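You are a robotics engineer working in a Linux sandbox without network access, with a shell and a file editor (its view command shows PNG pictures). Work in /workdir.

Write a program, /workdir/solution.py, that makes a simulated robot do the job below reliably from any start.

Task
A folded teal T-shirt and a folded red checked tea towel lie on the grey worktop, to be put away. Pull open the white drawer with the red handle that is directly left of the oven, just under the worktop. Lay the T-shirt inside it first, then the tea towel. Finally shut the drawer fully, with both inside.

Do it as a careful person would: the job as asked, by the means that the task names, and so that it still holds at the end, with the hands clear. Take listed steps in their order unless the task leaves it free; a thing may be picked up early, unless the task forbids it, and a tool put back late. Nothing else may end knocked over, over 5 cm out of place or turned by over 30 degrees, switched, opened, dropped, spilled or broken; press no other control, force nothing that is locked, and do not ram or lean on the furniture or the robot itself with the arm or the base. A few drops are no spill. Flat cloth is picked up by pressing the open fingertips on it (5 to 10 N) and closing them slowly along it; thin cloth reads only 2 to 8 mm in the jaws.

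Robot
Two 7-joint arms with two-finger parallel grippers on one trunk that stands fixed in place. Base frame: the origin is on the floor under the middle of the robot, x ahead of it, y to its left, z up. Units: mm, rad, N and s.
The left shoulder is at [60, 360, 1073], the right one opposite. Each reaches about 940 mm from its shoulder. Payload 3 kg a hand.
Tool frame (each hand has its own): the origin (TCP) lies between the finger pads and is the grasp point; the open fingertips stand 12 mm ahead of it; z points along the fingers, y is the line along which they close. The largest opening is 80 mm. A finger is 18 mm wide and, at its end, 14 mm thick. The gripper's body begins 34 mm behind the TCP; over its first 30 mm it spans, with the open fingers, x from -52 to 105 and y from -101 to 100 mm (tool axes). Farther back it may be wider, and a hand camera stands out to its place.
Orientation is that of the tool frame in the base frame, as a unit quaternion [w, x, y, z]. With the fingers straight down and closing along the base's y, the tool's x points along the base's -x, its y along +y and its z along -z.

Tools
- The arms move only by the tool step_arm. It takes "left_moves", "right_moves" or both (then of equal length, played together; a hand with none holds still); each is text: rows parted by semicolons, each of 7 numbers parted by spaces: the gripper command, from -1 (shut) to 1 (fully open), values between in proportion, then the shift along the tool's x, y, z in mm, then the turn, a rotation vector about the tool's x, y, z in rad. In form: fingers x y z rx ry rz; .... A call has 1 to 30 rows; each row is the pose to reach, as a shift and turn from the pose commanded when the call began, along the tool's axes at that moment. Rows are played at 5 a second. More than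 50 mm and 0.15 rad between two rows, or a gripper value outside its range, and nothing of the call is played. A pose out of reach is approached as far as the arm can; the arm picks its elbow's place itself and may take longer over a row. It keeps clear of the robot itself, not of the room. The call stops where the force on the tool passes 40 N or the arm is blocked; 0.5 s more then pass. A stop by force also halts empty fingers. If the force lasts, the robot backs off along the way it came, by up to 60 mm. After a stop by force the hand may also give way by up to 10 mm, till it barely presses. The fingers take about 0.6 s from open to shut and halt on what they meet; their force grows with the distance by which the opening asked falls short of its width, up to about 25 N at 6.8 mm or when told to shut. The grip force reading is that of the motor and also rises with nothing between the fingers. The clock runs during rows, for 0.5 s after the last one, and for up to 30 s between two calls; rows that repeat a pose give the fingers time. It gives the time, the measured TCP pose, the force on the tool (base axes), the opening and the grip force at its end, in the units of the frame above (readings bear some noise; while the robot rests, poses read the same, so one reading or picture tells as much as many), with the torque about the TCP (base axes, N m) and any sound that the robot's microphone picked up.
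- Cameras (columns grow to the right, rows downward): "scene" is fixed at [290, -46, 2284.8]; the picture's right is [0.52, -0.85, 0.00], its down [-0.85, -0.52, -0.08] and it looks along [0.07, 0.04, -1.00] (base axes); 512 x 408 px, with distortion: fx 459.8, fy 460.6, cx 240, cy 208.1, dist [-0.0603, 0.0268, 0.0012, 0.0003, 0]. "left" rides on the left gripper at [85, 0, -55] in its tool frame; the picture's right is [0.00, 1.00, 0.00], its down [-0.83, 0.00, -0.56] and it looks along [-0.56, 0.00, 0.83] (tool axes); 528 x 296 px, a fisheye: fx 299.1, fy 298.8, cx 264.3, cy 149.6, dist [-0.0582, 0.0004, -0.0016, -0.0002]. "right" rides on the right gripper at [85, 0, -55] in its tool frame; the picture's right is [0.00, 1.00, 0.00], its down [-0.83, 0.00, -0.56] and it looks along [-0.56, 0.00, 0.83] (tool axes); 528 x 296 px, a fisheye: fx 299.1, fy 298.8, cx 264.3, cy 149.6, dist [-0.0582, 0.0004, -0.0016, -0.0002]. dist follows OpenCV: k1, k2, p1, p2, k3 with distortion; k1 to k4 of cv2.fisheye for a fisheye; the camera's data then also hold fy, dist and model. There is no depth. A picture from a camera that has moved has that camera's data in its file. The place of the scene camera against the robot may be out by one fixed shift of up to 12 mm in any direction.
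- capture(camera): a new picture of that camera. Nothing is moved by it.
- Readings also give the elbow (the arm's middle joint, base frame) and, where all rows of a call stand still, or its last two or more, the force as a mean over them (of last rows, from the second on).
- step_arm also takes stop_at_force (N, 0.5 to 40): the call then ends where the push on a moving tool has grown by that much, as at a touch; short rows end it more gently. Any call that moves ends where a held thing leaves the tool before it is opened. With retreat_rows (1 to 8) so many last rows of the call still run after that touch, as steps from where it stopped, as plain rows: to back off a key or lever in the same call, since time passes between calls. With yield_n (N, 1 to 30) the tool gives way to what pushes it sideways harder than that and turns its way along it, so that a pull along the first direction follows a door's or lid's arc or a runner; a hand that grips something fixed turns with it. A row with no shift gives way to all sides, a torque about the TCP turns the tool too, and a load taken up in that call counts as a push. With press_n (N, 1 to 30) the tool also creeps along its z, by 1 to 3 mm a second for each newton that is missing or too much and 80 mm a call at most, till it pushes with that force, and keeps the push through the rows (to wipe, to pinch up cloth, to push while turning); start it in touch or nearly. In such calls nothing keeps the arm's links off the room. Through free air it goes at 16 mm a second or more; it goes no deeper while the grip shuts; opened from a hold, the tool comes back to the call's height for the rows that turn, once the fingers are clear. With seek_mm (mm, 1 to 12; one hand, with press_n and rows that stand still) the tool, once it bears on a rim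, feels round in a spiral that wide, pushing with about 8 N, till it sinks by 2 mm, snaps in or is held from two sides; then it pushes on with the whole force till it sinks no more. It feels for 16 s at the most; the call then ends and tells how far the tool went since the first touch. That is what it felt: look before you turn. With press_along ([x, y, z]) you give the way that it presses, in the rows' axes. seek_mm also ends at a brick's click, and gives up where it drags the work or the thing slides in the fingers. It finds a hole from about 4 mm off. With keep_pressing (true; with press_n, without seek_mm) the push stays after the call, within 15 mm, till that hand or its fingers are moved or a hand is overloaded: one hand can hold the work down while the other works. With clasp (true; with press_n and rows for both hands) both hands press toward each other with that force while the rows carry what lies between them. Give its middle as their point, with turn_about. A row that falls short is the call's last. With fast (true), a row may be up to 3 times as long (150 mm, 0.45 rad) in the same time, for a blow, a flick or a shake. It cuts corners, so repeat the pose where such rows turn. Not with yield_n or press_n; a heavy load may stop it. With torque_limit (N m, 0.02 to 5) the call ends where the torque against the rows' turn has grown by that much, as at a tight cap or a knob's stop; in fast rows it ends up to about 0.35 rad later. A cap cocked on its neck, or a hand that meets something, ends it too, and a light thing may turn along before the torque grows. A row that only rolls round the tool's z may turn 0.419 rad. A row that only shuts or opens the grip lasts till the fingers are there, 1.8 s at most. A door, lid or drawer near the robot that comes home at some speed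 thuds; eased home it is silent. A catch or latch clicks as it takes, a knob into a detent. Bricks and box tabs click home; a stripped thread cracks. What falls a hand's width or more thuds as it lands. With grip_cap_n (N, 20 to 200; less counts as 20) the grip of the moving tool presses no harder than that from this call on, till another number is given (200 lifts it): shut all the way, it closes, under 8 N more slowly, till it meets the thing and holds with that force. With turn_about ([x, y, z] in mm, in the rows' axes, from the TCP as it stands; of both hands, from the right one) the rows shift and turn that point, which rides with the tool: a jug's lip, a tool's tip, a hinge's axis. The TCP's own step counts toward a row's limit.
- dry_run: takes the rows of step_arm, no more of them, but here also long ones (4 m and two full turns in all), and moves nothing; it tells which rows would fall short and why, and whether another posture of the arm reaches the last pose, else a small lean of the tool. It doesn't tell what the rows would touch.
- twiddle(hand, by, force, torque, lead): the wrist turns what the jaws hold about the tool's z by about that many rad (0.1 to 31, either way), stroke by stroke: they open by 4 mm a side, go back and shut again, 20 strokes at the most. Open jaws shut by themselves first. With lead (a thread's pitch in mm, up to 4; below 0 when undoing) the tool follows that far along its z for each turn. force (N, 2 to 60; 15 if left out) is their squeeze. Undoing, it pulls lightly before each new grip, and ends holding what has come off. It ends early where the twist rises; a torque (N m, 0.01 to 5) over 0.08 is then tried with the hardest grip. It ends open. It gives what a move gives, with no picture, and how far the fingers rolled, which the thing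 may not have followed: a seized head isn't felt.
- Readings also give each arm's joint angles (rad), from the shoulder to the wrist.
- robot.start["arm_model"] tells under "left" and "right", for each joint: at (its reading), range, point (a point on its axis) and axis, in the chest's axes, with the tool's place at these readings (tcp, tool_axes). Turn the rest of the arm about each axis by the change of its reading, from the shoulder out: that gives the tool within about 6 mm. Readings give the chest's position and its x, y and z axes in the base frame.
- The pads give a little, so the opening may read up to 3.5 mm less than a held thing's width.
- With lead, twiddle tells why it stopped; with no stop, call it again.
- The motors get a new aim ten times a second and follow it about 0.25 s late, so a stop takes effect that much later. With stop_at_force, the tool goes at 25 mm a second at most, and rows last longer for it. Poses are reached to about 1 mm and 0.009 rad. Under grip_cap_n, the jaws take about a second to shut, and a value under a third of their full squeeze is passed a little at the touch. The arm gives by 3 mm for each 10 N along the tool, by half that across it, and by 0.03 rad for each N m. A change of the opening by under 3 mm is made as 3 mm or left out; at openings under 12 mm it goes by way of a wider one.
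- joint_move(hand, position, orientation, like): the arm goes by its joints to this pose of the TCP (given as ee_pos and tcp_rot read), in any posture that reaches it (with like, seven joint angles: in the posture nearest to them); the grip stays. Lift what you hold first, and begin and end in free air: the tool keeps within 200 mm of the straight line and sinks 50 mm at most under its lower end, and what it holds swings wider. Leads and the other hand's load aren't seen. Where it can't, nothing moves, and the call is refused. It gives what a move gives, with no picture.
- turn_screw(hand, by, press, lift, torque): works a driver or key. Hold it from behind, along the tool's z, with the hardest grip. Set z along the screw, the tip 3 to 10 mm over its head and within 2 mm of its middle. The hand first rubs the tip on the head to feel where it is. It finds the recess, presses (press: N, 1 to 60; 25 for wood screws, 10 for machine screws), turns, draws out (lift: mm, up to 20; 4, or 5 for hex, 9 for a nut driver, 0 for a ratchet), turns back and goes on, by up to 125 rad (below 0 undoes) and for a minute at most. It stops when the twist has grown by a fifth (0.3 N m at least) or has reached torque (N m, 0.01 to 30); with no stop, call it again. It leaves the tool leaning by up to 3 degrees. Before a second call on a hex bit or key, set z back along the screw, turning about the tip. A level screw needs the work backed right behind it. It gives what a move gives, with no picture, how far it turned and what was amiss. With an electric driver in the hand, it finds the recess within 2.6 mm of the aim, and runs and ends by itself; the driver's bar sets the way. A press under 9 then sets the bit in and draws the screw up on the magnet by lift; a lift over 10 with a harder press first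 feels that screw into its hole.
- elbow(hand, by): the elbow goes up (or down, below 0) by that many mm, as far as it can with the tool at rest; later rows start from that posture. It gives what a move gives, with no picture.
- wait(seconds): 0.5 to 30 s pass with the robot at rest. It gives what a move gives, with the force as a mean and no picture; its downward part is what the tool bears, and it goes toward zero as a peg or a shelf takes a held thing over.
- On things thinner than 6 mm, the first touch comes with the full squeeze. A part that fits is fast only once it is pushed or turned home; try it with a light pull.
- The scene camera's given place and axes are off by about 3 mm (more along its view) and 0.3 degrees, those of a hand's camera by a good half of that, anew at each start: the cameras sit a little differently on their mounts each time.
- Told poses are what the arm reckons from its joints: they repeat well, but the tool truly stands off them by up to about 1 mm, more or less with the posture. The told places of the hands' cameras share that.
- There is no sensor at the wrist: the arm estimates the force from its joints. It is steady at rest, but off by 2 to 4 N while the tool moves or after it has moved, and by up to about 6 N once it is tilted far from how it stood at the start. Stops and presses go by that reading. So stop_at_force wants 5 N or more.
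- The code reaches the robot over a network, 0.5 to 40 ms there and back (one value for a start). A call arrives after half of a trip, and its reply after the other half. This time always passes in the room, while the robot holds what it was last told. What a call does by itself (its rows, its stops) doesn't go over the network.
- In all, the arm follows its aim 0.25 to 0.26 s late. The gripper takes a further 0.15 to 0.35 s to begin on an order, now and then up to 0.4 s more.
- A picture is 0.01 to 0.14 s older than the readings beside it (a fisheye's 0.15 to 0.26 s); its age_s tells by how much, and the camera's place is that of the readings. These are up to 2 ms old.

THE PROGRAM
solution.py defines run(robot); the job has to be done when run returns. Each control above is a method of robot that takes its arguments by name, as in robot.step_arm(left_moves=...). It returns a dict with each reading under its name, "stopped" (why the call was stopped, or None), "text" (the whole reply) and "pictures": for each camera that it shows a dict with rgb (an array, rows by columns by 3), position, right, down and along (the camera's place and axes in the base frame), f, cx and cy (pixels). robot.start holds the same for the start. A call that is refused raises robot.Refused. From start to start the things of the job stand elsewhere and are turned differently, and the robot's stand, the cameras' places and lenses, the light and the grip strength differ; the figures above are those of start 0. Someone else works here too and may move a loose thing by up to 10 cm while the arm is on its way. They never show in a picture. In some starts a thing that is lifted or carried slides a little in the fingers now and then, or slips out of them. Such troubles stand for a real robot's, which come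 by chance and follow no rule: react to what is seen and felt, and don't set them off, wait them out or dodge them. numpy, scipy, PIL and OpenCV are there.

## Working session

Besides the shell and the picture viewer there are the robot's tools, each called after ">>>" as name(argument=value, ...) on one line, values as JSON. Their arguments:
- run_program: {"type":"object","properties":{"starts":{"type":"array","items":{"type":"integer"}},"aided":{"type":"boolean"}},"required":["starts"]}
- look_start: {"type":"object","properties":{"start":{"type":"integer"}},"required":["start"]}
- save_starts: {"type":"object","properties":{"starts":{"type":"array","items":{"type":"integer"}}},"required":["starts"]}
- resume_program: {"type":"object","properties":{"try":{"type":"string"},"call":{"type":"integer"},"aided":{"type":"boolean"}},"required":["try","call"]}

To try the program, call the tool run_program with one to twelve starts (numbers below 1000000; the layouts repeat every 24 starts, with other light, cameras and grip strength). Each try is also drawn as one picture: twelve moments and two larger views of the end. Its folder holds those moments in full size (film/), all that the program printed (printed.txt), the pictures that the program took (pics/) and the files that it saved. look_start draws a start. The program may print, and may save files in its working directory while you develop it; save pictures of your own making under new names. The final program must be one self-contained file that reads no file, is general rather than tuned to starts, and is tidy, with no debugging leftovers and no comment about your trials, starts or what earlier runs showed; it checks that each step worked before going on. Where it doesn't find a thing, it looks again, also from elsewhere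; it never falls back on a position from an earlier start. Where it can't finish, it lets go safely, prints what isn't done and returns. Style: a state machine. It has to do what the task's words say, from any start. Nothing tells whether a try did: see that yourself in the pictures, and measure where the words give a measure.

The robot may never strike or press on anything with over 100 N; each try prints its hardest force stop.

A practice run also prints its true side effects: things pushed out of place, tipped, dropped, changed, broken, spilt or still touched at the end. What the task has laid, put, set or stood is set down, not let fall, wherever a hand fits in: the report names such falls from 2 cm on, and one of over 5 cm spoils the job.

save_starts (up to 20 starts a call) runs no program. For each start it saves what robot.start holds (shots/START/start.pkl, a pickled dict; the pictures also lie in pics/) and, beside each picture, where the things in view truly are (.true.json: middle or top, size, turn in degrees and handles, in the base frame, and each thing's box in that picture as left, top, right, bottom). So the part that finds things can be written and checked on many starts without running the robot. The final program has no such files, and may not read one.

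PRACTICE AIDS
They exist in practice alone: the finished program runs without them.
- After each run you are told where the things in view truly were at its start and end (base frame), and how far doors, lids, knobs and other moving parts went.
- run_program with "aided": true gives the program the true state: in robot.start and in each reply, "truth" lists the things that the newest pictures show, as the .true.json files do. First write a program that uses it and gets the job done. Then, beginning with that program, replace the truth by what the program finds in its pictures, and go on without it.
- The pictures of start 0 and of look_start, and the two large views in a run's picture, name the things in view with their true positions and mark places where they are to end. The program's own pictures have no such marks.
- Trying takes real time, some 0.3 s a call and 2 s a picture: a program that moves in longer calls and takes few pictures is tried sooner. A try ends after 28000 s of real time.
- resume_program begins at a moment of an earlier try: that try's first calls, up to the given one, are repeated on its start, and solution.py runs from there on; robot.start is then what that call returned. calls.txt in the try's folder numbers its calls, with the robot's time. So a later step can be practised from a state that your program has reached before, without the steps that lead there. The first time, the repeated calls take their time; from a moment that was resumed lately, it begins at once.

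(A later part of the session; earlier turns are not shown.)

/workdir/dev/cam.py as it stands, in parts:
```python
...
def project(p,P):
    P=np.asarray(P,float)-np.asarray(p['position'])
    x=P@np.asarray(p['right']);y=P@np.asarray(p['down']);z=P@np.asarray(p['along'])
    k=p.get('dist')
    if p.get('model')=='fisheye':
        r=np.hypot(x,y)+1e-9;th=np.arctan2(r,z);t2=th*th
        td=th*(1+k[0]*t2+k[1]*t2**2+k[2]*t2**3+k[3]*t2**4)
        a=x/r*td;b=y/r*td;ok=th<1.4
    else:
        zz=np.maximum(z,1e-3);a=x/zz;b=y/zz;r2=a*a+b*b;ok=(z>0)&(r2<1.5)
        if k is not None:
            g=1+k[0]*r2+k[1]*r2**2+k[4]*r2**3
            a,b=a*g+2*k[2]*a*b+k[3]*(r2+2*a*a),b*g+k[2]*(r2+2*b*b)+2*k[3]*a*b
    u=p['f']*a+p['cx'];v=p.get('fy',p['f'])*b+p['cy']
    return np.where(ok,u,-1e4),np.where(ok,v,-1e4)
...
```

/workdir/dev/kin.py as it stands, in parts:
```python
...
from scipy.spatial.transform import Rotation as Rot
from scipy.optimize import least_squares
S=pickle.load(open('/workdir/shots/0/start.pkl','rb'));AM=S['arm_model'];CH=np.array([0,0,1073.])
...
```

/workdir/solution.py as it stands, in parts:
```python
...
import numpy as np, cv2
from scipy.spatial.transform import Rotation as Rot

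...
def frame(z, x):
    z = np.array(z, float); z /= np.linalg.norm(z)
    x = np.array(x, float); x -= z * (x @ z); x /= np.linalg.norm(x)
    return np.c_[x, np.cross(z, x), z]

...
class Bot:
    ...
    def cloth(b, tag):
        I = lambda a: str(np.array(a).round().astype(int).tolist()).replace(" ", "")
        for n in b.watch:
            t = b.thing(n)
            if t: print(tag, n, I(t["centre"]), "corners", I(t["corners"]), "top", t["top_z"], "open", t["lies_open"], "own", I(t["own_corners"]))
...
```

View /workdir/dev/t.png

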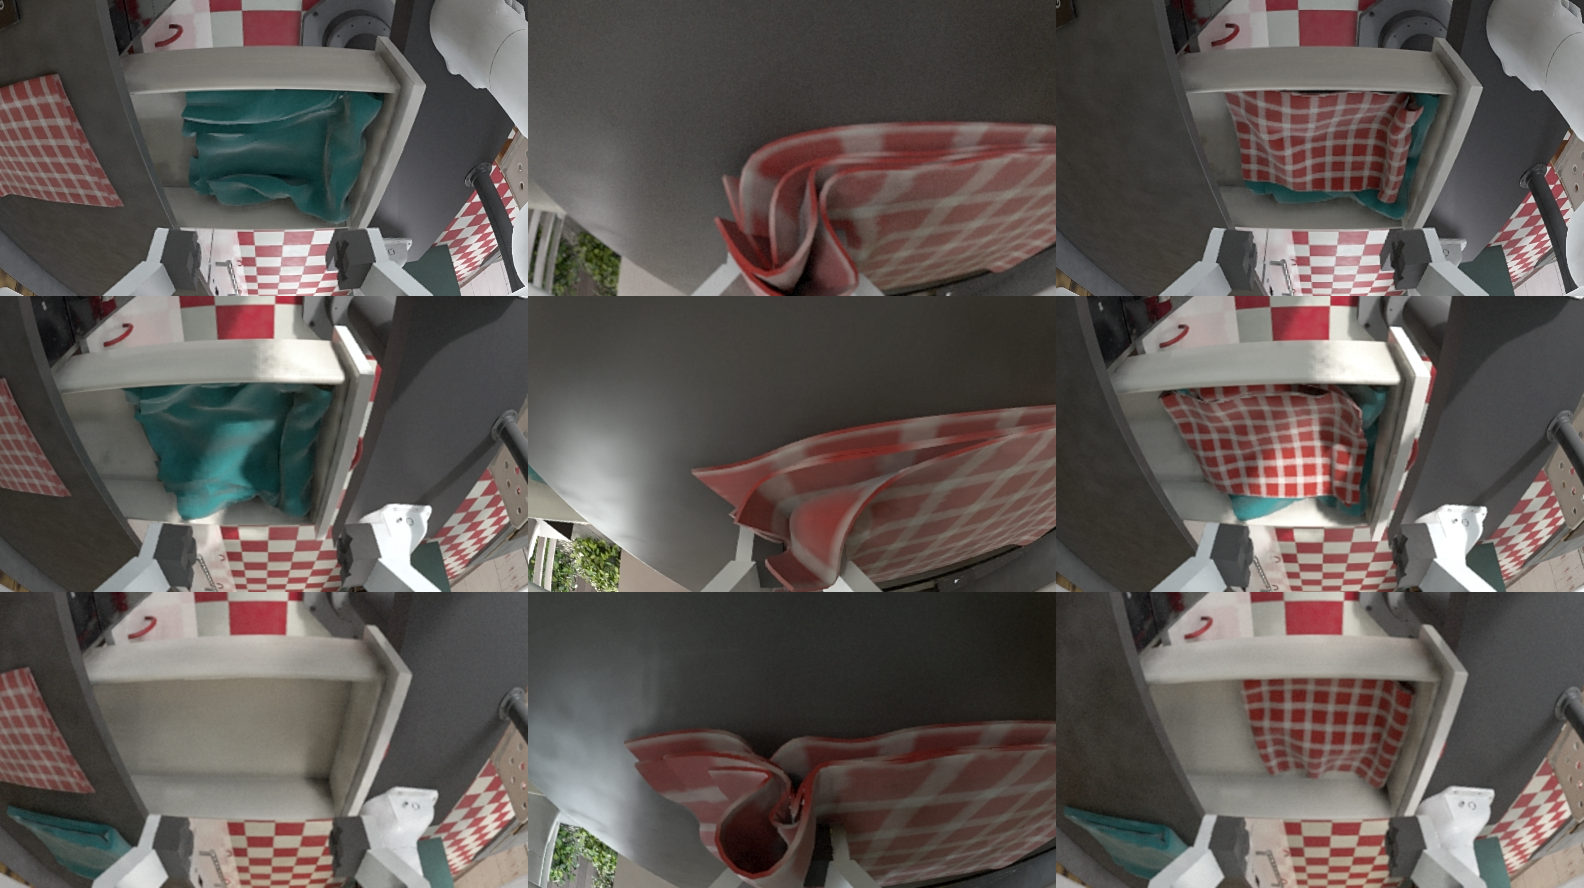

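```bash
cd /workdir/dev; cat > p1.py <<'E'
"""Put the folded T-shirt and the folded tea towel away in the drawer left of the oven.

The hand cameras find the drawer's handle and the worktop's edge. These fix the kitchen frame:
its origin is on the floor under the handle of the shut drawer, x points into the cabinet, y to
the left and z up. Each cloth is pinched at its near edge with both hands, so that it hangs flat
and stays folded, and is laid into the drawer from the back to the front.
Lengths are in mm, angles in degrees unless their name says otherwise.
"""
import itertools
from collections import namedtuple

import cv2
import numpy as np
from scipy.optimize import least_squares
from scipy.spatial.transform import Rotation

HANDS = ("left", "right")
SIDE = {"left": 1, "right": -1}
OTHER = {"left": "right", "right": "left"}
OPEN, SHUT = 1.0, -1.0

# The robot.
FINGERTIP = np.array([9.0, 14.0, 12.0])  # half width, thickness, reach beyond the TCP
HANDLE_STOP_X = 157                      # nearer than this, the drawer meets the robot's stand
MAX_ROWS = 30

# The drawer's build, from the middle of its bow handle.
BOW_SPAN, BOW_DEPTH, BOW_RADIUS = 48, 35, 5
FRONT_OUTER, FRONT_INNER, FRONT_TOP, FRONT_HALF_WIDTH = 37, 55, 56, 180
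INNER_HALF_WIDTH, WALL, RIM, FLOOR = 145, 15, 31, -60
WORKTOP_UNDERSIDE, WORKTOP_THICKNESS, WORKTOP_DEPTH = 61, 20, 540
TRAVEL = 397

Pose = namedtuple("Pose", "place turn grip", defaults=(None, None, None))


# ---------------------------------------------------------------------------- geometry

def vec(*values):
    return np.array(values, float)


def about(axis, degrees):
    return Rotation.from_euler(axis, degrees, degrees=True).as_matrix()


def turn_between(start, end):
    return Rotation.from_matrix(end @ start.T).as_rotvec()


def facing(pitch=0, yaw=0):
    """Fingers down and pitched forward, closing sideways, the camera toward the robot."""
    return about("z", yaw) @ about("y", -pitch) @ np.diag([-1.0, 1.0, -1.0])


def edgewise(hand, lean=0, pitch=0, yaw=0):
    """Fingers closing fore and aft, the camera outward, the wrist leaning to its own side."""
    side = SIDE[hand]
    return about("z", yaw) @ about("y", -pitch) @ about("x", -side * lean) @ facing(0, -90 * side)


def tip_drop(turn, opening):
    """How far the lowest corner of the fingertips lies under the TCP."""
    return float(np.abs(turn[2]) @ (FINGERTIP + vec(0, opening / 2, 0)))


def grid(xs, ys, zs):
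    return np.stack(np.meshgrid(xs, ys, zs, indexing="ij"), -1).astype(float)


def pieces(mask, least):
    """The connected parts of a mask that have so many cells at least, the largest first."""
    count, labels, stats, _ = cv2.connectedComponentsWithStats(mask.astype(np.uint8))
    areas = stats[:, cv2.CC_STAT_AREA]
    return [labels == i for i in sorted(range(1, count), key=lambda i: -areas[i]) if areas[i] >= least]


def morph(mask, operation, size):
    kernel = cv2.getStructuringElement(cv2.MORPH_ELLIPSE, (size, size))
    return cv2.morphologyEx(mask.astype(np.uint8), operation, kernel) > 0


# ---------------------------------------------------------------------------- seeing

class View:
    """A hand camera's picture, with the camera's pose in the working frame."""

    def __init__(self, picture, arms, hand):
        self.picture = picture
        self.place = arms.to_frame(picture["position"])
        self.axes = np.array([picture[k] for k in ("right", "down", "along")], float) @ arms.axes
        rgb = cv2.GaussianBlur(np.asarray(picture["rgb"], np.float32), (0, 0), 0.8)
        red, green, blue = rgb[..., 0], rgb[..., 1], rgb[..., 2]
        self.light = rgb.mean(2)
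        self.colours = {
            "red": (red > 1.55 * np.maximum(green, blue)) & (red - np.maximum(green, blue) > 14),
            "teal": (np.minimum(green, blue) > 1.35 * red) & (np.minimum(green, blue) - red > 8),
        }
        self.clear = np.ones(self.light.shape, np.uint8)
        half = arms.width(hand) / 2
        for side in (1, -1):
            finger = grid([-13, 13], side * vec(half - 3, half + 28), [-36, 15]).reshape(-1, 3)
            outline, _ = self.project(arms.place(hand) + finger @ arms.turn(hand).T)
            cv2.fillConvexPoly(self.clear, cv2.convexHull(outline.astype(np.int32)), 0)

    def lens(self):
        p = self.picture
        matrix = np.array([[p["f"], 0, p["cx"]], [0, p.get("fy", p["f"]), p["cy"]], [0, 0, 1]], float)
        return matrix, np.array(p.get("dist", (0, 0, 0, 0)), float)[:4]

    def project(self, points):
        """The pixels of these points, and which of them lie in the picture."""
        matrix, dist = self.lens()
        local = (points - self.place) @ self.axes.T
        radius = np.hypot(local[..., 0], local[..., 1]) + 1e-9
        angle = np.minimum(np.arctan2(radius, local[..., 2]), 1.5)
        bent = angle * (1 + sum(k * angle ** (2 * i + 2) for i, k in enumerate(dist)))
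        pixels = local[..., :2] * (bent / radius)[..., None] * np.diag(matrix)[:2] + matrix[:2, 2]
        size = vec(*self.light.shape[::-1])
        return pixels, ((pixels >= 1) & (pixels <= size - 2)).all(-1)

    def ray(self, pixel):
        x, y = cv2.fisheye.undistortPoints(np.reshape(pixel, (1, 1, 2)).astype(float), *self.lens())[0, 0]
        direction = vec(x, y, 1) @ self.axes
        return direction / np.linalg.norm(direction)

    def sample(self, image, points):
        """The image's values at these points, and which of them the camera sees."""
        pixels, inside = self.project(points)
        where = np.moveaxis(pixels[..., ::-1], -1, 0)
        values = map_coordinates(image.astype(np.float32), where, order=1, mode="nearest")
        return values, inside & (map_coordinates(self.clear, where, order=0, mode="nearest") > 0)


def bow(middle, count=61):
    angle = np.linspace(-np.pi / 2, np.pi / 2, count)
    return middle + np.c_[BOW_DEPTH * (1 - np.cos(angle)), BOW_SPAN * np.sin(angle), np.zeros(count)]


def fit_bow(views, blobs, guess):
    """Fit a level bow handle to one red blob in each view: its middle and the misfit in mm."""
    spots = [np.argwhere(blob)[::2, ::-1].astype(float) for blob in blobs]
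    gaps = [cv2.distanceTransform((~blob).astype(np.uint8), cv2.DIST_L2, 3) for blob in blobs]

    def misfit(middle):
        parts = []
        for view, spot, gap in zip(views, spots, gaps):
            scale = np.linalg.norm(middle - view.place) / view.picture["f"]
            curve, _ = view.project(bow(middle, 161))
            parts.append(cKDTree(curve).query(spot)[0] * scale / np.sqrt(len(spot)))
            off, seen = view.sample(gap, bow(middle, 25)[2:-2])
            parts.append(off * seen * scale / np.sqrt(len(off)))
        return np.concatenate(parts)

    fit = least_squares(misfit, guess, diff_step=None, x_scale=10, max_nfev=30)
    return fit.x, float(np.sqrt(2 * fit.cost / len(views)))


def brightness(views, points):
    """The median brightness at these points, in the view that sees most of them."""
    values, seen = max((view.sample(view.light, points) for view in views), key=lambda s: s[1].sum())
    return float(np.median(values[seen])) if seen.mean() > 0.3 else None


def beside_oven(view, handle):
    """Is this handle's front white, with the dark oven next to it on the right?"""
    heights = np.arange(-70, -29, 10)
    front = brightness([view], handle + grid([FRONT_OUTER], np.arange(-120, 121, 15), heights))
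    oven = brightness([view], handle + grid([FRONT_OUTER], -FRONT_HALF_WIDTH - np.arange(25, 101, 15), heights))
    return front is not None and oven is not None and oven < 0.55 * front


def find_handle(views):
    """The middle of the level red handle left of the oven, from two views."""
    blobs = [[b for b in pieces(v.colours["red"], 60) if b.sum() < 4000] for v in views]
    rays = [[v.ray(np.argwhere(b).mean(0)[::-1]) for b in found] for v, found in zip(views, blobs)]
    candidates = []
    for (first, ray_a), (second, ray_b) in itertools.product(*map(zip, blobs, rays)):
        lengths = np.linalg.lstsq(np.c_[ray_a, -ray_b], views[1].place - views[0].place, rcond=None)[0]
        a, b = views[0].place + lengths[0] * ray_a, views[1].place + lengths[1] * ray_b
        if lengths.min() < 100 or lengths.max() > 800 or np.linalg.norm(a - b) > 18 or a[2] < 600:
            continue
        middle, misfit = fit_bow(views, (first, second), (a + b) / 2 - vec(BOW_DEPTH / 3, 0, 0))
        if misfit < BOW_RADIUS and any(beside_oven(view, middle) for view in views):
            candidates.append(middle)
    return max(candidates, key=lambda middle: middle[2], default=None)


def find_worktop_edge(views, handle):
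    """The line where the dark worktop hides the white fronts: its x at the handle, and its yaw."""
    xs, ys = np.arange(-70.0, 70.0), np.arange(-FRONT_HALF_WIDTH + 20, 500.0, 8)
    points = handle + grid(xs, ys, [WORKTOP_UNDERSIDE])[:, :, 0]
    lines = []
    for view in views:
        light, seen = view.sample(view.light, points)
        fall = gaussian_filter1d(light, 1.5, axis=0, order=1)
        row = np.clip(fall.argmin(0), 8, len(xs) - 9)
        column = np.arange(len(ys))
        good = seen[row - 8, column] & seen[row + 8, column] & (light[row + 8, column] < 0.6 * light[row - 8, column])
        if good.sum() >= 25:
            slope, offset = siegelslopes(xs[row][good], ys[good])
            good &= np.abs(xs[row] - offset - slope * ys) < 3
            if good.sum() >= 25:
                lines.append(np.polyfit(ys[good], xs[row][good], 1))
    if not lines:
        return None
    slope, offset = np.mean(lines, 0)
    return offset, -np.degrees(np.arctan(slope))


def cloth_seen(views, colour, points):
    """Where on a grid of points all views that see a point show this colour, and what is seen."""
    agree, seen_any = np.ones(points.shape[:-1], bool), np.zeros(points.shape[:-1], bool)
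    for view in views:
        share, seen = view.sample(view.cloth(colour), points)
        agree &= ~seen | (share > 0.5)
        seen_any |= seen
    return agree & seen_any, seen_any
E
sed -i 's/^from scipy.optimize import least_squares/from scipy.ndimage import gaussian_filter1d, map_coordinates\nfrom scipy.optimize import least_squares\nfrom scipy.spatial import cKDTree/; s/^from scipy.spatial.transform import Rotation$/from scipy.spatial.transform import Rotation\nfrom scipy.stats import siegelslopes/' p1.py
cat > p2.py <<'E'


# ---------------------------------------------------------------------------- moving

class Arms:
    """Both arms, moved and read in a working frame that stands upright on the floor."""

    def __init__(self, robot):
        self.robot = robot
        self.reading = dict(robot.start)
        self.origin, self.axes = np.zeros(3), np.eye(3)
        self.grip = {hand: OPEN for hand in HANDS}
        self.rest_joints = {hand: self.joints(hand) for hand in HANDS}

    def call(self, control, **arguments):
        reply = getattr(self.robot, control)(**arguments)
        self.reading.update(reply)
        return reply

    def to_frame(self, point):
        return (np.asarray(point, float) - self.origin) @ self.axes

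    def to_base(self, point):
        return self.origin + self.axes @ point

    def place(self, hand):
        return self.to_frame(self.reading[hand + "_ee_pos"])

    def turn(self, hand):
        return self.axes.T @ Rotation.from_quat(np.roll(self.reading[hand + "_tcp_rot"], -1)).as_matrix()

    def force(self, hand):
        return np.asarray(self.reading[hand + "_force"], float) @ self.axes

    def width(self, hand):
        return float(self.reading[hand + "_width"])

    def joints(self, hand):
        return [float(angle) for angle in self.reading[hand + "_joint angles"]]

    def look(self, hands=HANDS):
        return [View(self.call("capture", camera=hand)["pictures"][hand], self, hand) for hand in hands]

    def completed(self, hand, way):
        """The way from the hand's present pose on, with what a pose leaves out carried over."""
        poses = [Pose(self.place(hand), self.turn(hand), self.grip[hand])]
        for pose in way:
            poses.append(Pose(*(old if new is None else new for old, new in zip(poses[-1], pose))))
        return poses

    def text(self, hand, rows):
        place, turn = self.place(hand), self.turn(hand)
        numbers = [np.r_[r.grip, (r.place - place) @ turn, turn_between(turn, r.turn) @ turn] for r in rows]
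        return ";".join(" ".join(f"{n:.4f}" for n in row) for row in numbers)

    def is_at(self, hand, pose, within=10):
        return (np.linalg.norm(self.place(hand) - pose.place) < within
                and np.linalg.norm(turn_between(self.turn(hand), pose.turn)) < 0.1)

    def move(self, ways, pace=40, rest=0, **options):
        """Lead hands through their poses together, by `pace` mm a row; True if they got there."""
        ways = {hand: self.completed(hand, way) for hand, way in ways.items()}
        rows = {hand: [] for hand in ways}
        for legs in zip(*(zip(way, way[1:]) for way in ways.values())):
            turns = [turn_between(a.turn, b.turn) for a, b in legs]
            count = int(np.ceil(max([1e-6] + [np.linalg.norm(b.place - a.place) / pace for a, b in legs]
                                    + [np.linalg.norm(turn) / 0.11 for turn in turns])))
            for hand, (a, b), turn in zip(ways, legs, turns):
                rows[hand] += [Pose(a.place + s * (b.place - a.place),
                                    Rotation.from_rotvec(s * turn).as_matrix() @ a.turn,
                                    a.grip + s * (b.grip - a.grip)) for s in np.arange(1, count + 1) / count]
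        rows = {hand: row + row[-1:] * rest for hand, row in rows.items()}
        for first in range(0, len(next(iter(rows.values()))), MAX_ROWS):
            part = {hand: row[first:first + MAX_ROWS] for hand, row in rows.items()}
            moves = {hand + "_moves": self.text(hand, part[hand]) for hand in part}
            reply = self.call("step_arm", **moves, **options)
            self.grip.update({hand: part[hand][-1].grip for hand in part})
            if reply["stopped"] or not all(self.is_at(hand, part[hand][-1]) for hand in part):
                return False
        return True

    def swing(self, hand, pose, like=None):
        """Go to a pose in free air by the joints, in a posture like the given or the resting one."""
        turn = Rotation.from_matrix(self.axes @ pose.turn).as_quat()
        try:
            self.call("joint_move", hand=hand, position=self.to_base(pose.place).tolist(),
                      orientation=np.roll(turn, 1).tolist(), like=like or self.rest_joints[hand])
        except self.robot.Refused:
            return False
        return self.is_at(hand, pose)
E
cat > harness.py <<'E'


# ======== development harness (not part of the final program)
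import json as _json, time as _time, pickle as _pickle
class _Spy:
    def __init__(s, robot):
        s._r = robot; s.start = robot.start; s.Refused = robot.Refused; s._n = 0; s._log = open("log.txt", "w"); s.truth = {}
        for t in robot.start.get("truth", []) or []: s.truth[t["name"]] = t
    def note(s, *a):
        print(*a, file=s._log, flush=True)
    def __getattr__(s, name):
        f = getattr(s._r, name)
        def call(**k):
            t0 = _time.time()
            try: rep = f(**k)
            except s.Refused as e:
                s.note("REFUSED", name, e); raise
            s._n += 1
            for t in rep.get("truth", []) or []: s.truth[t["name"]] = t
            if name == "capture":
                d = {a: b for a, b in rep.items() if a not in ("text",)}
                _pickle.dump(d, open("cap_%03d_%s.pkl" % (s._n, k["camera"]), "wb"))
            head = rep["text"].split("time_s")[0].strip().replace("\n", " | ")[:330]
            opts = {a: (len(b.split(";")) if a.endswith("_moves") else b) for a, b in k.items() if a not in ("like", "orientation", "position")}
            s.note("#%d %s %s t=%s real=%.0f %s" % (s._n, name, opts, rep.get("time_s"), _time.time() - t0, head))
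            if name not in ("capture", "dry_run"):
                for h in HANDS:
                    if h + "_moves" in k or k.get("hand") == h or name == "wait":
                        s.note("     %s p=%s F=%s w=%s g=%s q=%s" % (h[0], np.round(rep[h + "_ee_pos"]).astype(int), np.round(rep[h + "_force"]).astype(int), rep[h + "_width"], rep[h + "_gripper_force"], np.round(rep[h + "_joint angles"], 2)))
            elif name == "capture":
                I = lambda a: str(np.array(a).round().astype(int).tolist()).replace(" ", "")
                for t in rep.get("truth", []) or []:
                    if t["name"] in ("t-shirt", "tea towel"): s.note("     T", t["name"], I(t["centre"]), I(t["corners"]), "top", t["top_z"], "open", t["lies_open"], "own", I(t["own_corners"]))
            return rep
        return call
E
cat > e6.py <<'E'
def run(robot):
    robot = _Spy(robot); a = Arms(robot)
    a.move({h: [Pose(np.r_[a.place(h)[:2], max(a.place(h)[2], 1060)])] for h in HANDS})
    a.move({"left": [Pose(vec(370, 160, 1100), facing(14))], "right": [Pose(vec(360, -160, 980), facing(26))]})
    v = a.look(); H = find_handle(v)
    T = np.array(robot.truth["cooker side drawer"]["handles"][0])
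    print("handle", None if H is None else (H - T).round(1), None if H is None else find_worktop_edge(v, H))
    a.move({h: [Pose(vec(T[0] - 10, T[1] + 80 + SIDE[h] * 190, 1200), facing(8))] for h in HANDS})
    a.look()
    for yc, half in [(T[1] + 261, 87), (T[1] - 100, 70)]:
        def W(x, half, z, lean, pitch): return {h: [Pose(vec(T[0] + x, yc + SIDE[h] * half, z), edgewise(h, lean, pitch))] for h in HANDS}
        print(a.move(W(20, 140, 1090, 8, 20))); a.look()
        print(a.move(W(88, half, 990, 20, 8))); a.look()
        for h in HANDS:
            for lean in (10, 15, 20, 25):
                r = robot.dry_run(**{h + "_moves": a.text(h, a.completed(h, W(88, half, 905, lean, 4)[h])[1:])})
                robot.note(h, lean, {k: v for k, v in r.items() if k in ("text", "stopped")} if lean == 10 else r["text"][:200], list(r) if lean == 10 else "")
        a.move(W(20, 140, 1090, 8, 20))
E
cat p1.py p2.py harness.py e6.py > ../solution.py
```

```text
(no output)
```

>>> run_program(starts=[1,4,0,21,5,7], aided=true)

```text
start 1: the program ran to its end; ended at 22 s after 37 calls; force stops 0; side effects: none; picture: runs/008_start1/film.png
truly, at the start (base frame, mm): cooker side drawer middle [808.0, 70.0, 778.0], slid to 0.0 (shut 0.0, open 405.0); t-shirt middle [788.0, 332.0, 903.0], its own corners (two of the hem, then the upper outer ends) [[974.0, 287.0, 898.0], [976.0, 376.0, 898.0], [824.0, 266.0, 903.0], [835.0, 396.0, 899.0]], the middle of its top edge [943.0, 331.0, 896.0], 28% lying open; tea towel middle [800.0, -29.0, 893.0], its own corners [[633.0, 86.0, 891.0], [635.0, 81.0, 893.0], [642.0, 82.0, 894.0], [646.0, 82.0, 896.0]], 27% lying open; oven mode dial middle [594.0, -240.0, 807.0], turned to -0.0 degrees (shut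 0.0, open 270.0); hob power key middle [694.0, -380.0, 896.0], slid to -0.0 (shut 0.0, open 2.0); hob minus key middle [694.0, -420.0, 896.0], slid to -0.0 (shut 0.0, open 2.0); hob plus key middle [694.0, -460.0, 896.0], slid to -0.0 (shut 0.0, open 2.0); moka pot top middle [848.0, -389.0, 1034.0], turned -105.0 degrees; moka pot middle [855.0, -365.0, 940.0], turned -105.0 degrees; hob one zone key middle [694.0, -520.0, 896.0], slid to -0.0 (shut 0.0, open 2.0)
truly, at the end (base frame, mm): cooker side drawer middle [808.0, 70.0, 778.0], slid to 0.0 (shut 0.0, open 405.0); t-shirt middle [788.0, 332.0, 903.0], its own corners (two of the hem, then the upper outer ends) [[974.0, 287.0, 898.0], [976.0, 376.0, 898.0], [824.0, 266.0, 903.0], [835.0, 396.0, 899.0]], the middle of its top edge [943.0, 331.0, 896.0], 28% lying open; tea towel middle [800.0, -29.0, 893.0], its own corners [[633.0, 86.0, 891.0], [635.0, 81.0, 893.0], [642.0, 82.0, 894.0], [646.0, 82.0, 896.0]], 27% lying open; hob minus key middle [694.0, -420.0, 896.0], slid to -0.0 (shut 0.0, open 2.0); moka pot top middle [848.0, -389.0, 1034.0], turned -105.0 degrees; hob plus key middle [694.0, -460.0, 896.0], slid to -0.0 (shut 0.0, open 2.0); moka pot middle [855.0, -365.0, 940.0], turned -105.0 degrees
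truly, parts that move: cooker side drawer slides from 0 (shut) to 405 (open) mm: 0 at the start, 0 to 0 on the way, 0 at the end; oven mode dial turns from 0 (shut) to 270 (open) degrees: -0 at the start, -0 to -0 on the way, -0 at the end; hob power key slides from 0 (shut) to 2 (open) mm: -0 at the start, -0 to -0 on the way, -0 at the end; hob minus key slides from 0 (shut) to 2 (open) mm: -0 at the start, -0 to -0 on the way, -0 at the end; hob plus key slides from 0 (shut) to 2 (open) mm: -0 at the start, -0 to -0 on the way, -0 at the end; hob one zone key slides from 0 (shut) to 2 (open) mm: -0 at the start, -0 to -0 on the way, -0 at the end; moka pot lid turns from 0 (shut) to 105 (open) degrees: -0 at the start, -0 to -0 on the way, -0 at the end
handle [ 1.9 -2.6 -4.4] (np.float64(-5.08971963648132), np.float64(0.3450376557929655))
True
True
True
True

start 4: the program ran to its end; ended at 20 s after 37 calls; force stops 0; side effects: none; picture: runs/008_start4/film.png
truly, at the start (base frame, mm): cooker side drawer middle [858.0, -130.0, 778.0], slid to 0.0 (shut 0.0, open 405.0); t-shirt middle [838.0, 132.0, 903.0], its own corners (two of the hem, then the upper outer ends) [[1024.0, 87.0, 898.0], [1026.0, 176.0, 898.0], [874.0, 66.0, 903.0], [885.0, 197.0, 899.0]], the middle of its top edge [993.0, 131.0, 896.0], 28% lying open; tea towel middle [850.0, -228.0, 893.0], its own corners [[683.0, -114.0, 891.0], [685.0, -119.0, 893.0], [692.0, -118.0, 894.0], [696.0, -118.0, 896.0]], 27% lying open; oven mode dial middle [644.0, -440.0, 807.0], turned to 0.0 degrees (shut 0.0, open 270.0); hob power key middle [744.0, -580.0, 896.0], slid to -0.0 (shut 0.0, open 2.0)
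truly, at the end (base frame, mm): cooker side drawer middle [858.0, -130.0, 778.0], slid to 0.0 (shut 0.0, open 405.0); t-shirt middle [838.0, 132.0, 903.0], its own corners (two of the hem, then the upper outer ends) [[1024.0, 87.0, 898.0], [1026.0, 176.0, 898.0], [874.0, 66.0, 903.0], [885.0, 197.0, 899.0]], the middle of its top edge [993.0, 131.0, 896.0], 28% lying open; tea towel middle [850.0, -228.0, 893.0], its own corners [[683.0, -114.0, 891.0], [685.0, -119.0, 893.0], [692.0, -118.0, 894.0], [696.0, -118.0, 896.0]], 27% lying open; hob power key middle [744.0, -580.0, 896.0], slid to -0.0 (shut 0.0, open 2.0); moka pot lid middle [904.0, -565.0, 1087.0], turned to -0.0 degrees (shut 0.0, open 105.0); hob minus key middle [744.0, -620.0, 896.0], slid to -0.0 (shut 0.0, open 2.0); moka pot top middle [899.0, -589.0, 1034.0], turned -105.0 degrees; hob plus key middle [744.0, -660.0, 896.0], slid to -0.0 (shut 0.0, open 2.0); moka pot middle [905.0, -565.0, 940.0], turned -105.0 degrees
truly, parts that move: cooker side drawer slides from 0 (shut) to 405 (open) mm: 0 at the start, 0 to 0 on the way, 0 at the end; oven mode dial turns from 0 (shut) to 270 (open) degrees: 0 at the start, 0 to 0 on the way, 0 at the end; hob power key slides from 0 (shut) to 2 (open) mm: -0 at the start, -0 to -0 on the way, -0 at the end; moka pot lid turns from 0 (shut) to 105 (open) degrees: -0 at the start, -0 to -0 on the way, -0 at the end; hob minus key slides from 0 (shut) to 2 (open) mm: -0 at the start, -0 to -0 on the way, -0 at the end; hob plus key slides from 0 (shut) to 2 (open) mm: -0 at the start, -0 to -0 on the way, -0 at the end
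handle [ 3.9  0.7 -1. ] (np.float64(-4.434855224320715), np.float64(-0.1012268347762573))
True
True
True
True

start 0: the program ran to its end; ended at 20 s after 37 calls; force stops 0; side effects: none; picture: runs/008_start0/film.png
truly, at the start (base frame, mm): cooker side drawer middle [758.0, -80.0, 778.0], slid to 0.0 (shut 0.0, open 405.0); t-shirt middle [738.0, 182.0, 903.0], its own corners (two of the hem, then the upper outer ends) [[924.0, 137.0, 898.0], [926.0, 226.0, 898.0], [774.0, 116.0, 903.0], [785.0, 246.0, 899.0]], the middle of its top edge [893.0, 181.0, 896.0], 28% lying open; tea towel middle [750.0, -179.0, 893.0], its own corners [[583.0, -64.0, 891.0], [585.0, -69.0, 893.0], [592.0, -68.0, 894.0], [596.0, -68.0, 896.0]], 27% lying open; oven mode dial middle [543.0, -390.0, 807.0], turned to -0.0 degrees (shut 0.0, open 270.0); hob power key middle [644.0, -530.0, 896.0], slid to -0.0 (shut 0.0, open 2.0); hob minus key middle [644.0, -570.0, 896.0], slid to -0.0 (shut 0.0, open 2.0); hob plus key middle [644.0, -610.0, 896.0], slid to -0.0 (shut 0.0, open 2.0); hob one zone key middle [644.0, -670.0, 896.0], slid to -0.0 (shut 0.0, open 2.0); moka pot middle [805.0, -515.0, 940.0], turned -105.0 degrees; moka pot top middle [798.0, -539.0, 1034.0], turned -105.0 degrees; moka pot lid middle [804.0, -516.0, 1087.0], turned to -0.0 degrees (shut 0.0, open 105.0); hob two zone key middle [644.0, -710.0, 896.0], slid to -0.0 (shut 0.0, open 2.0)
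truly, at the end (base frame, mm): cooker side drawer middle [758.0, -80.0, 778.0], slid to 0.0 (shut 0.0, open 405.0); t-shirt middle [738.0, 182.0, 903.0], its own corners (two of the hem, then the upper outer ends) [[924.0, 137.0, 898.0], [926.0, 226.0, 898.0], [774.0, 116.0, 903.0], [785.0, 246.0, 899.0]], the middle of its top edge [893.0, 181.0, 896.0], 28% lying open; tea towel middle [750.0, -179.0, 893.0], its own corners [[583.0, -64.0, 891.0], [585.0, -69.0, 893.0], [592.0, -68.0, 894.0], [596.0, -68.0, 896.0]], 27% lying open; hob power key middle [644.0, -530.0, 896.0], slid to -0.0 (shut 0.0, open 2.0); moka pot lid middle [804.0, -516.0, 1087.0], turned to -0.0 degrees (shut 0.0, open 105.0); hob minus key middle [644.0, -570.0, 896.0], slid to -0.0 (shut 0.0, open 2.0); moka pot top middle [798.0, -539.0, 1034.0], turned -105.0 degrees; hob plus key middle [644.0, -610.0, 896.0], slid to -0.0 (shut 0.0, open 2.0); moka pot middle [805.0, -515.0, 940.0], turned -105.0 degrees; hob one zone key middle [644.0, -670.0, 896.0], slid to -0.0 (shut 0.0, open 2.0); hob two zone key middle [644.0, -710.0, 896.0], slid to -0.0 (shut 0.0, open 2.0)
truly, parts that move: cooker side drawer slides from 0 (shut) to 405 (open) mm: 0 at the start, 0 to 0 on the way, 0 at the end; oven mode dial turns from 0 (shut) to 270 (open) degrees: -0 at the start, -0 to -0 on the way, -0 at the end; hob power key slides from 0 (shut) to 2 (open) mm: -0 at the start, -0 to -0 on the way, -0 at the end; hob minus key slides from 0 (shut) to 2 (open) mm: -0 at the start, -0 to -0 on the way, -0 at the end; hob plus key slides from 0 (shut) to 2 (open) mm: -0 at the start, -0 to -0 on the way, -0 at the end; hob one zone key slides from 0 (shut) to 2 (open) mm: -0 at the start, -0 to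 -0 on the way, -0 at the end; moka pot lid turns from 0 (shut) to 105 (open) degrees: -0 at the start, -0 to -0 on the way, -0 at the end; hob two zone key slides from 0 (shut) to 2 (open) mm: -0 at the start, -0 to -0 on the way, -0 at the end
handle [-3.5  4.3 -1. ] (np.float64(-5.9707476749534045), np.float64(-0.46605131960282314))
True
True
True
True

start 21: the program ran to its end; ended at 23 s after 37 calls; force stops 0; side effects: none; picture: runs/008_start21/film.png
truly, at the start (base frame, mm): cooker side drawer middle [858.0, 20.0, 778.0], slid to 0.0 (shut 0.0, open 405.0); t-shirt middle [838.0, 282.0, 903.0], its own corners (two of the hem, then the upper outer ends) [[1024.0, 237.0, 898.0], [1026.0, 326.0, 898.0], [874.0, 216.0, 903.0], [885.0, 346.0, 899.0]], the middle of its top edge [993.0, 281.0, 896.0], 28% lying open; tea towel middle [850.0, -79.0, 893.0], its own corners [[683.0, 35.0, 891.0], [685.0, 31.0, 893.0], [692.0, 32.0, 894.0], [696.0, 32.0, 896.0]], 27% lying open; oven mode dial middle [644.0, -290.0, 807.0], turned to 0.0 degrees (shut 0.0, open 270.0); hob power key middle [744.0, -430.0, 896.0], slid to -0.0 (shut 0.0, open 2.0); hob minus key middle [744.0, -470.0, 896.0], slid to -0.0 (shut 0.0, open 2.0); hob plus key middle [744.0, -510.0, 896.0], slid to -0.0 (shut 0.0, open 2.0)
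truly, at the end (base frame, mm): cooker side drawer middle [858.0, 20.0, 778.0], slid to 0.0 (shut 0.0, open 405.0); t-shirt middle [838.0, 282.0, 903.0], its own corners (two of the hem, then the upper outer ends) [[1024.0, 237.0, 898.0], [1026.0, 326.0, 898.0], [874.0, 216.0, 903.0], [885.0, 346.0, 899.0]], the middle of its top edge [993.0, 281.0, 896.0], 28% lying open; tea towel middle [850.0, -79.0, 893.0], its own corners [[683.0, 35.0, 891.0], [685.0, 31.0, 893.0], [692.0, 32.0, 894.0], [696.0, 32.0, 896.0]], 27% lying open; moka pot lid middle [904.0, -416.0, 1087.0], turned to -0.0 degrees (shut 0.0, open 105.0); hob minus key middle [744.0, -470.0, 896.0], slid to -0.0 (shut 0.0, open 2.0); moka pot top middle [898.0, -439.0, 1034.0], turned -105.0 degrees; hob plus key middle [744.0, -510.0, 896.0], slid to -0.0 (shut 0.0, open 2.0); moka pot middle [905.0, -415.0, 940.0], turned -105.0 degrees; hob one zone key middle [744.0, -570.0, 896.0], slid to -0.0 (shut 0.0, open 2.0); hob two zone key middle [744.0, -610.0, 896.0], slid to -0.0 (shut 0.0, open 2.0)
truly, parts that move: cooker side drawer slides from 0 (shut) to 405 (open) mm: 0 at the start, 0 to 0 on the way, 0 at the end; oven mode dial turns from 0 (shut) to 270 (open) degrees: 0 at the start, 0 to 0 on the way, 0 at the end; hob power key slides from 0 (shut) to 2 (open) mm: -0 at the start, -0 to -0 on the way, -0 at the end; hob minus key slides from 0 (shut) to 2 (open) mm: -0 at the start, -0 to -0 on the way, -0 at the end; hob plus key slides from 0 (shut) to 2 (open) mm: -0 at the start, -0 to -0 on the way, -0 at the end; hob one zone key slides from 0 (shut) to 2 (open) mm: -0 at the start, -0 to -0 on the way, -0 at the end; hob two zone key slides from 0 (shut) to 2 (open) mm: -0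 at the start, -0 to -0 on the way, -0 at the end; moka pot lid turns from 0 (shut) to 105 (open) degrees: -0 at the start, -0 to -0 on the way, -0 at the end
handle [ 6.8 -0.4 -5.5] (np.float64(-3.8239065764537674), np.float64(-0.10254393496596202))
True
True
True
True

start 5: the program ran to its end; ended at 21 s after 37 calls; force stops 0; side effects: none; picture: runs/008_start5/film.png
truly, at the start (base frame, mm): cooker side drawer middle [758.0, 20.0, 778.0], slid to 0.0 (shut 0.0, open 405.0); t-shirt middle [738.0, 282.0, 903.0], its own corners (two of the hem, then the upper outer ends) [[924.0, 237.0, 898.0], [926.0, 326.0, 898.0], [774.0, 216.0, 903.0], [785.0, 346.0, 899.0]], the middle of its top edge [893.0, 281.0, 896.0], 28% lying open; tea towel middle [750.0, -79.0, 893.0], its own corners [[583.0, 36.0, 891.0], [585.0, 31.0, 893.0], [592.0, 32.0, 894.0], [596.0, 32.0, 896.0]], 27% lying open; oven mode dial middle [544.0, -290.0, 807.0], turned to 0.0 degrees (shut 0.0, open 270.0); hob power key middle [644.0, -430.0, 896.0], slid to -0.0 (shut 0.0, open 2.0); hob minus key middle [644.0, -470.0, 896.0], slid to -0.0 (shut 0.0, open 2.0); hob plus key middle [644.0, -510.0, 896.0], slid to -0.0 (shut 0.0, open 2.0); moka pot top middle [798.0, -439.0, 1034.0], turned -105.0 degrees; moka pot middle [805.0, -415.0, 940.0], turned -105.0 degrees; hob one zone key middle [644.0, -570.0, 896.0], slid to -0.0 (shut 0.0, open 2.0); hob two zone key middle [644.0, -610.0, 896.0], slid to -0.0 (shut 0.0, open 2.0); oven temperature dial middle [543.0, -630.0, 807.0], turned to 0.0 degrees (shut 0.0, open 260.0); hob three zone key middle [644.0, -650.0, 896.0], slid to -0.0 (shut 0.0, open 2.0)
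truly, at the end (base frame, mm): t-shirt middle [738.0, 282.0, 903.0], its own corners (two of the hem, then the upper outer ends) [[924.0, 237.0, 898.0], [926.0, 326.0, 898.0], [774.0, 216.0, 903.0], [785.0, 346.0, 899.0]], the middle of its top edge [893.0, 281.0, 896.0], 28% lying open; tea towel middle [750.0, -79.0, 893.0], its own corners [[583.0, 36.0, 891.0], [585.0, 31.0, 893.0], [592.0, 32.0, 894.0], [596.0, 32.0, 896.0]], 27% lying open; hob power key middle [644.0, -430.0, 896.0], slid to -0.0 (shut 0.0, open 2.0); moka pot top middle [798.0, -439.0, 1034.0], turned -105.0 degrees; moka pot middle [805.0, -415.0, 940.0], turned -105.0 degrees
truly, parts that move: cooker side drawer slides from 0 (shut) to 405 (open) mm: 0 at the start, 0 to 0 on the way, 0 at the end; oven mode dial turns from 0 (shut) to 270 (open) degrees: 0 at the start, 0 to 0 on the way, 0 at the end; hob power key slides from 0 (shut) to 2 (open) mm: -0 at the start, -0 to -0 on the way, -0 at the end; hob minus key slides from 0 (shut) to 2 (open) mm: -0 at the start, -0 to -0 on the way, -0 at the end; hob plus key slides from 0 (shut) to 2 (open) mm: -0 at the start, -0 to -0 on the way, -0 at the end; hob one zone key slides from 0 (shut) to 2 (open) mm: -0 at the start, -0 to -0 on the way, -0 at the end; hob two zone key slides from 0 (shut) to 2 (open) mm: -0 at the start, -0 to -0 on the way, -0 at the end; oven temperature dial turns from 0 (shut) to 260 (open) degrees: 0 at the start, 0 to 0 on the way, 0 at the end
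handle [-0.2  1.4 -3.3] (np.float64(-5.758975647501304), np.float64(0.2373511042404498))
True
True
True
True

start 7: the program ran to its end; ended at 21 s after 37 calls; force stops 0; side effects: none; picture: runs/008_start7/film.png
truly, at the start (base frame, mm): cooker side drawer middle [808.0, -30.0, 778.0], slid to 0.0 (shut 0.0, open 405.0); t-shirt middle [788.0, 232.0, 903.0], its own corners (two of the hem, then the upper outer ends) [[974.0, 187.0, 898.0], [976.0, 276.0, 898.0], [824.0, 166.0, 903.0], [835.0, 297.0, 899.0]], the middle of its top edge [943.0, 231.0, 896.0], 28% lying open; tea towel middle [800.0, -128.0, 893.0], its own corners [[633.0, -14.0, 891.0], [635.0, -19.0, 893.0], [642.0, -18.0, 894.0], [646.0, -18.0, 896.0]], 27% lying open; oven mode dial middle [594.0, -340.0, 807.0], turned to 0.0 degrees (shut 0.0, open 270.0); hob power key middle [694.0, -480.0, 896.0], slid to -0.0 (shut 0.0, open 2.0); hob minus key middle [694.0, -520.0, 896.0], slid to -0.0 (shut 0.0, open 2.0); hob plus key middle [694.0, -560.0, 896.0], slid to -0.0 (shut 0.0, open 2.0); moka pot lid middle [854.0, -514.0, 1087.0], turned to -0.0 degrees (shut 0.0, open 105.0); moka pot top middle [849.0, -538.0, 1034.0], turned -105.0 degrees; hob one zone key middle [694.0, -620.0, 896.0], slid to -0.0 (shut 0.0, open 2.0); moka pot middle [855.0, -514.0, 940.0], turned -105.0 degrees; hob two zone key middle [694.0, -660.0, 896.0], slid to -0.0 (shut 0.0, open 2.0); dishwasher start button middle [597.0, 612.0, 771.0], slid to -0.0 (shut 0.0, open 2.0)
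truly, at the end (base frame, mm): cooker side drawer middle [808.0, -30.0, 778.0], slid to 0.0 (shut 0.0, open 405.0); t-shirt middle [788.0, 232.0, 903.0], its own corners (two of the hem, then the upper outer ends) [[974.0, 187.0, 898.0], [976.0, 276.0, 898.0], [824.0, 166.0, 903.0], [835.0, 297.0, 899.0]], the middle of its top edge [943.0, 231.0, 896.0], 28% lying open; tea towel middle [800.0, -128.0, 893.0], its own corners [[633.0, -14.0, 891.0], [635.0, -19.0, 893.0], [642.0, -18.0, 894.0], [646.0, -18.0, 896.0]], 27% lying open; hob power key middle [694.0, -480.0, 896.0], slid to -0.0 (shut 0.0, open 2.0); moka pot lid middle [854.0, -514.0, 1087.0], turned to -0.0 degrees (shut 0.0, open 105.0); hob plus key middle [694.0, -560.0, 896.0], slid to -0.0 (shut 0.0, open 2.0); moka pot top middle [849.0, -538.0, 1034.0], turned -105.0 degrees; moka pot middle [855.0, -514.0, 940.0], turned -105.0 degrees; hob one zone key middle [694.0, -620.0, 896.0], slid to -0.0 (shut 0.0, open 2.0); hob two zone key middle [694.0, -660.0, 896.0], slid to -0.0 (shut 0.0, open 2.0)
truly, parts that move: cooker side drawer slides from 0 (shut) to 405 (open) mm: 0 at the start, 0 to 0 on the way, 0 at the end; oven mode dial turns from 0 (shut) to 270 (open) degrees: 0 at the start, 0 to 0 on the way, 0 at the end; hob power key slides from 0 (shut) to 2 (open) mm: -0 at the start, -0 to -0 on the way, -0 at the end; hob minus key slides from 0 (shut) to 2 (open) mm: -0 at the start, -0 to -0 on the way, -0 at the end; hob plus key slides from 0 (shut) to 2 (open) mm: -0 at the start, -0 to -0 on the way, -0 at the end; moka pot lid turns from 0 (shut) to 105 (open) degrees: -0 at the start, -0 to -0 on the way, -0 at the end; hob one zone key slides from 0 (shut) to 2 (open)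 mm: -0 at the start, -0 to -0 on the way, -0 at the end; hob two zone key slides from 0 (shut) to 2 (open) mm: -0 at the start, -0 to -0 on the way, -0 at the end
handle [-1.7 -2.4 -0.1] (np.float64(-5.9028149450917535), np.float64(-0.2672925677160863))
True
True
True
True
```

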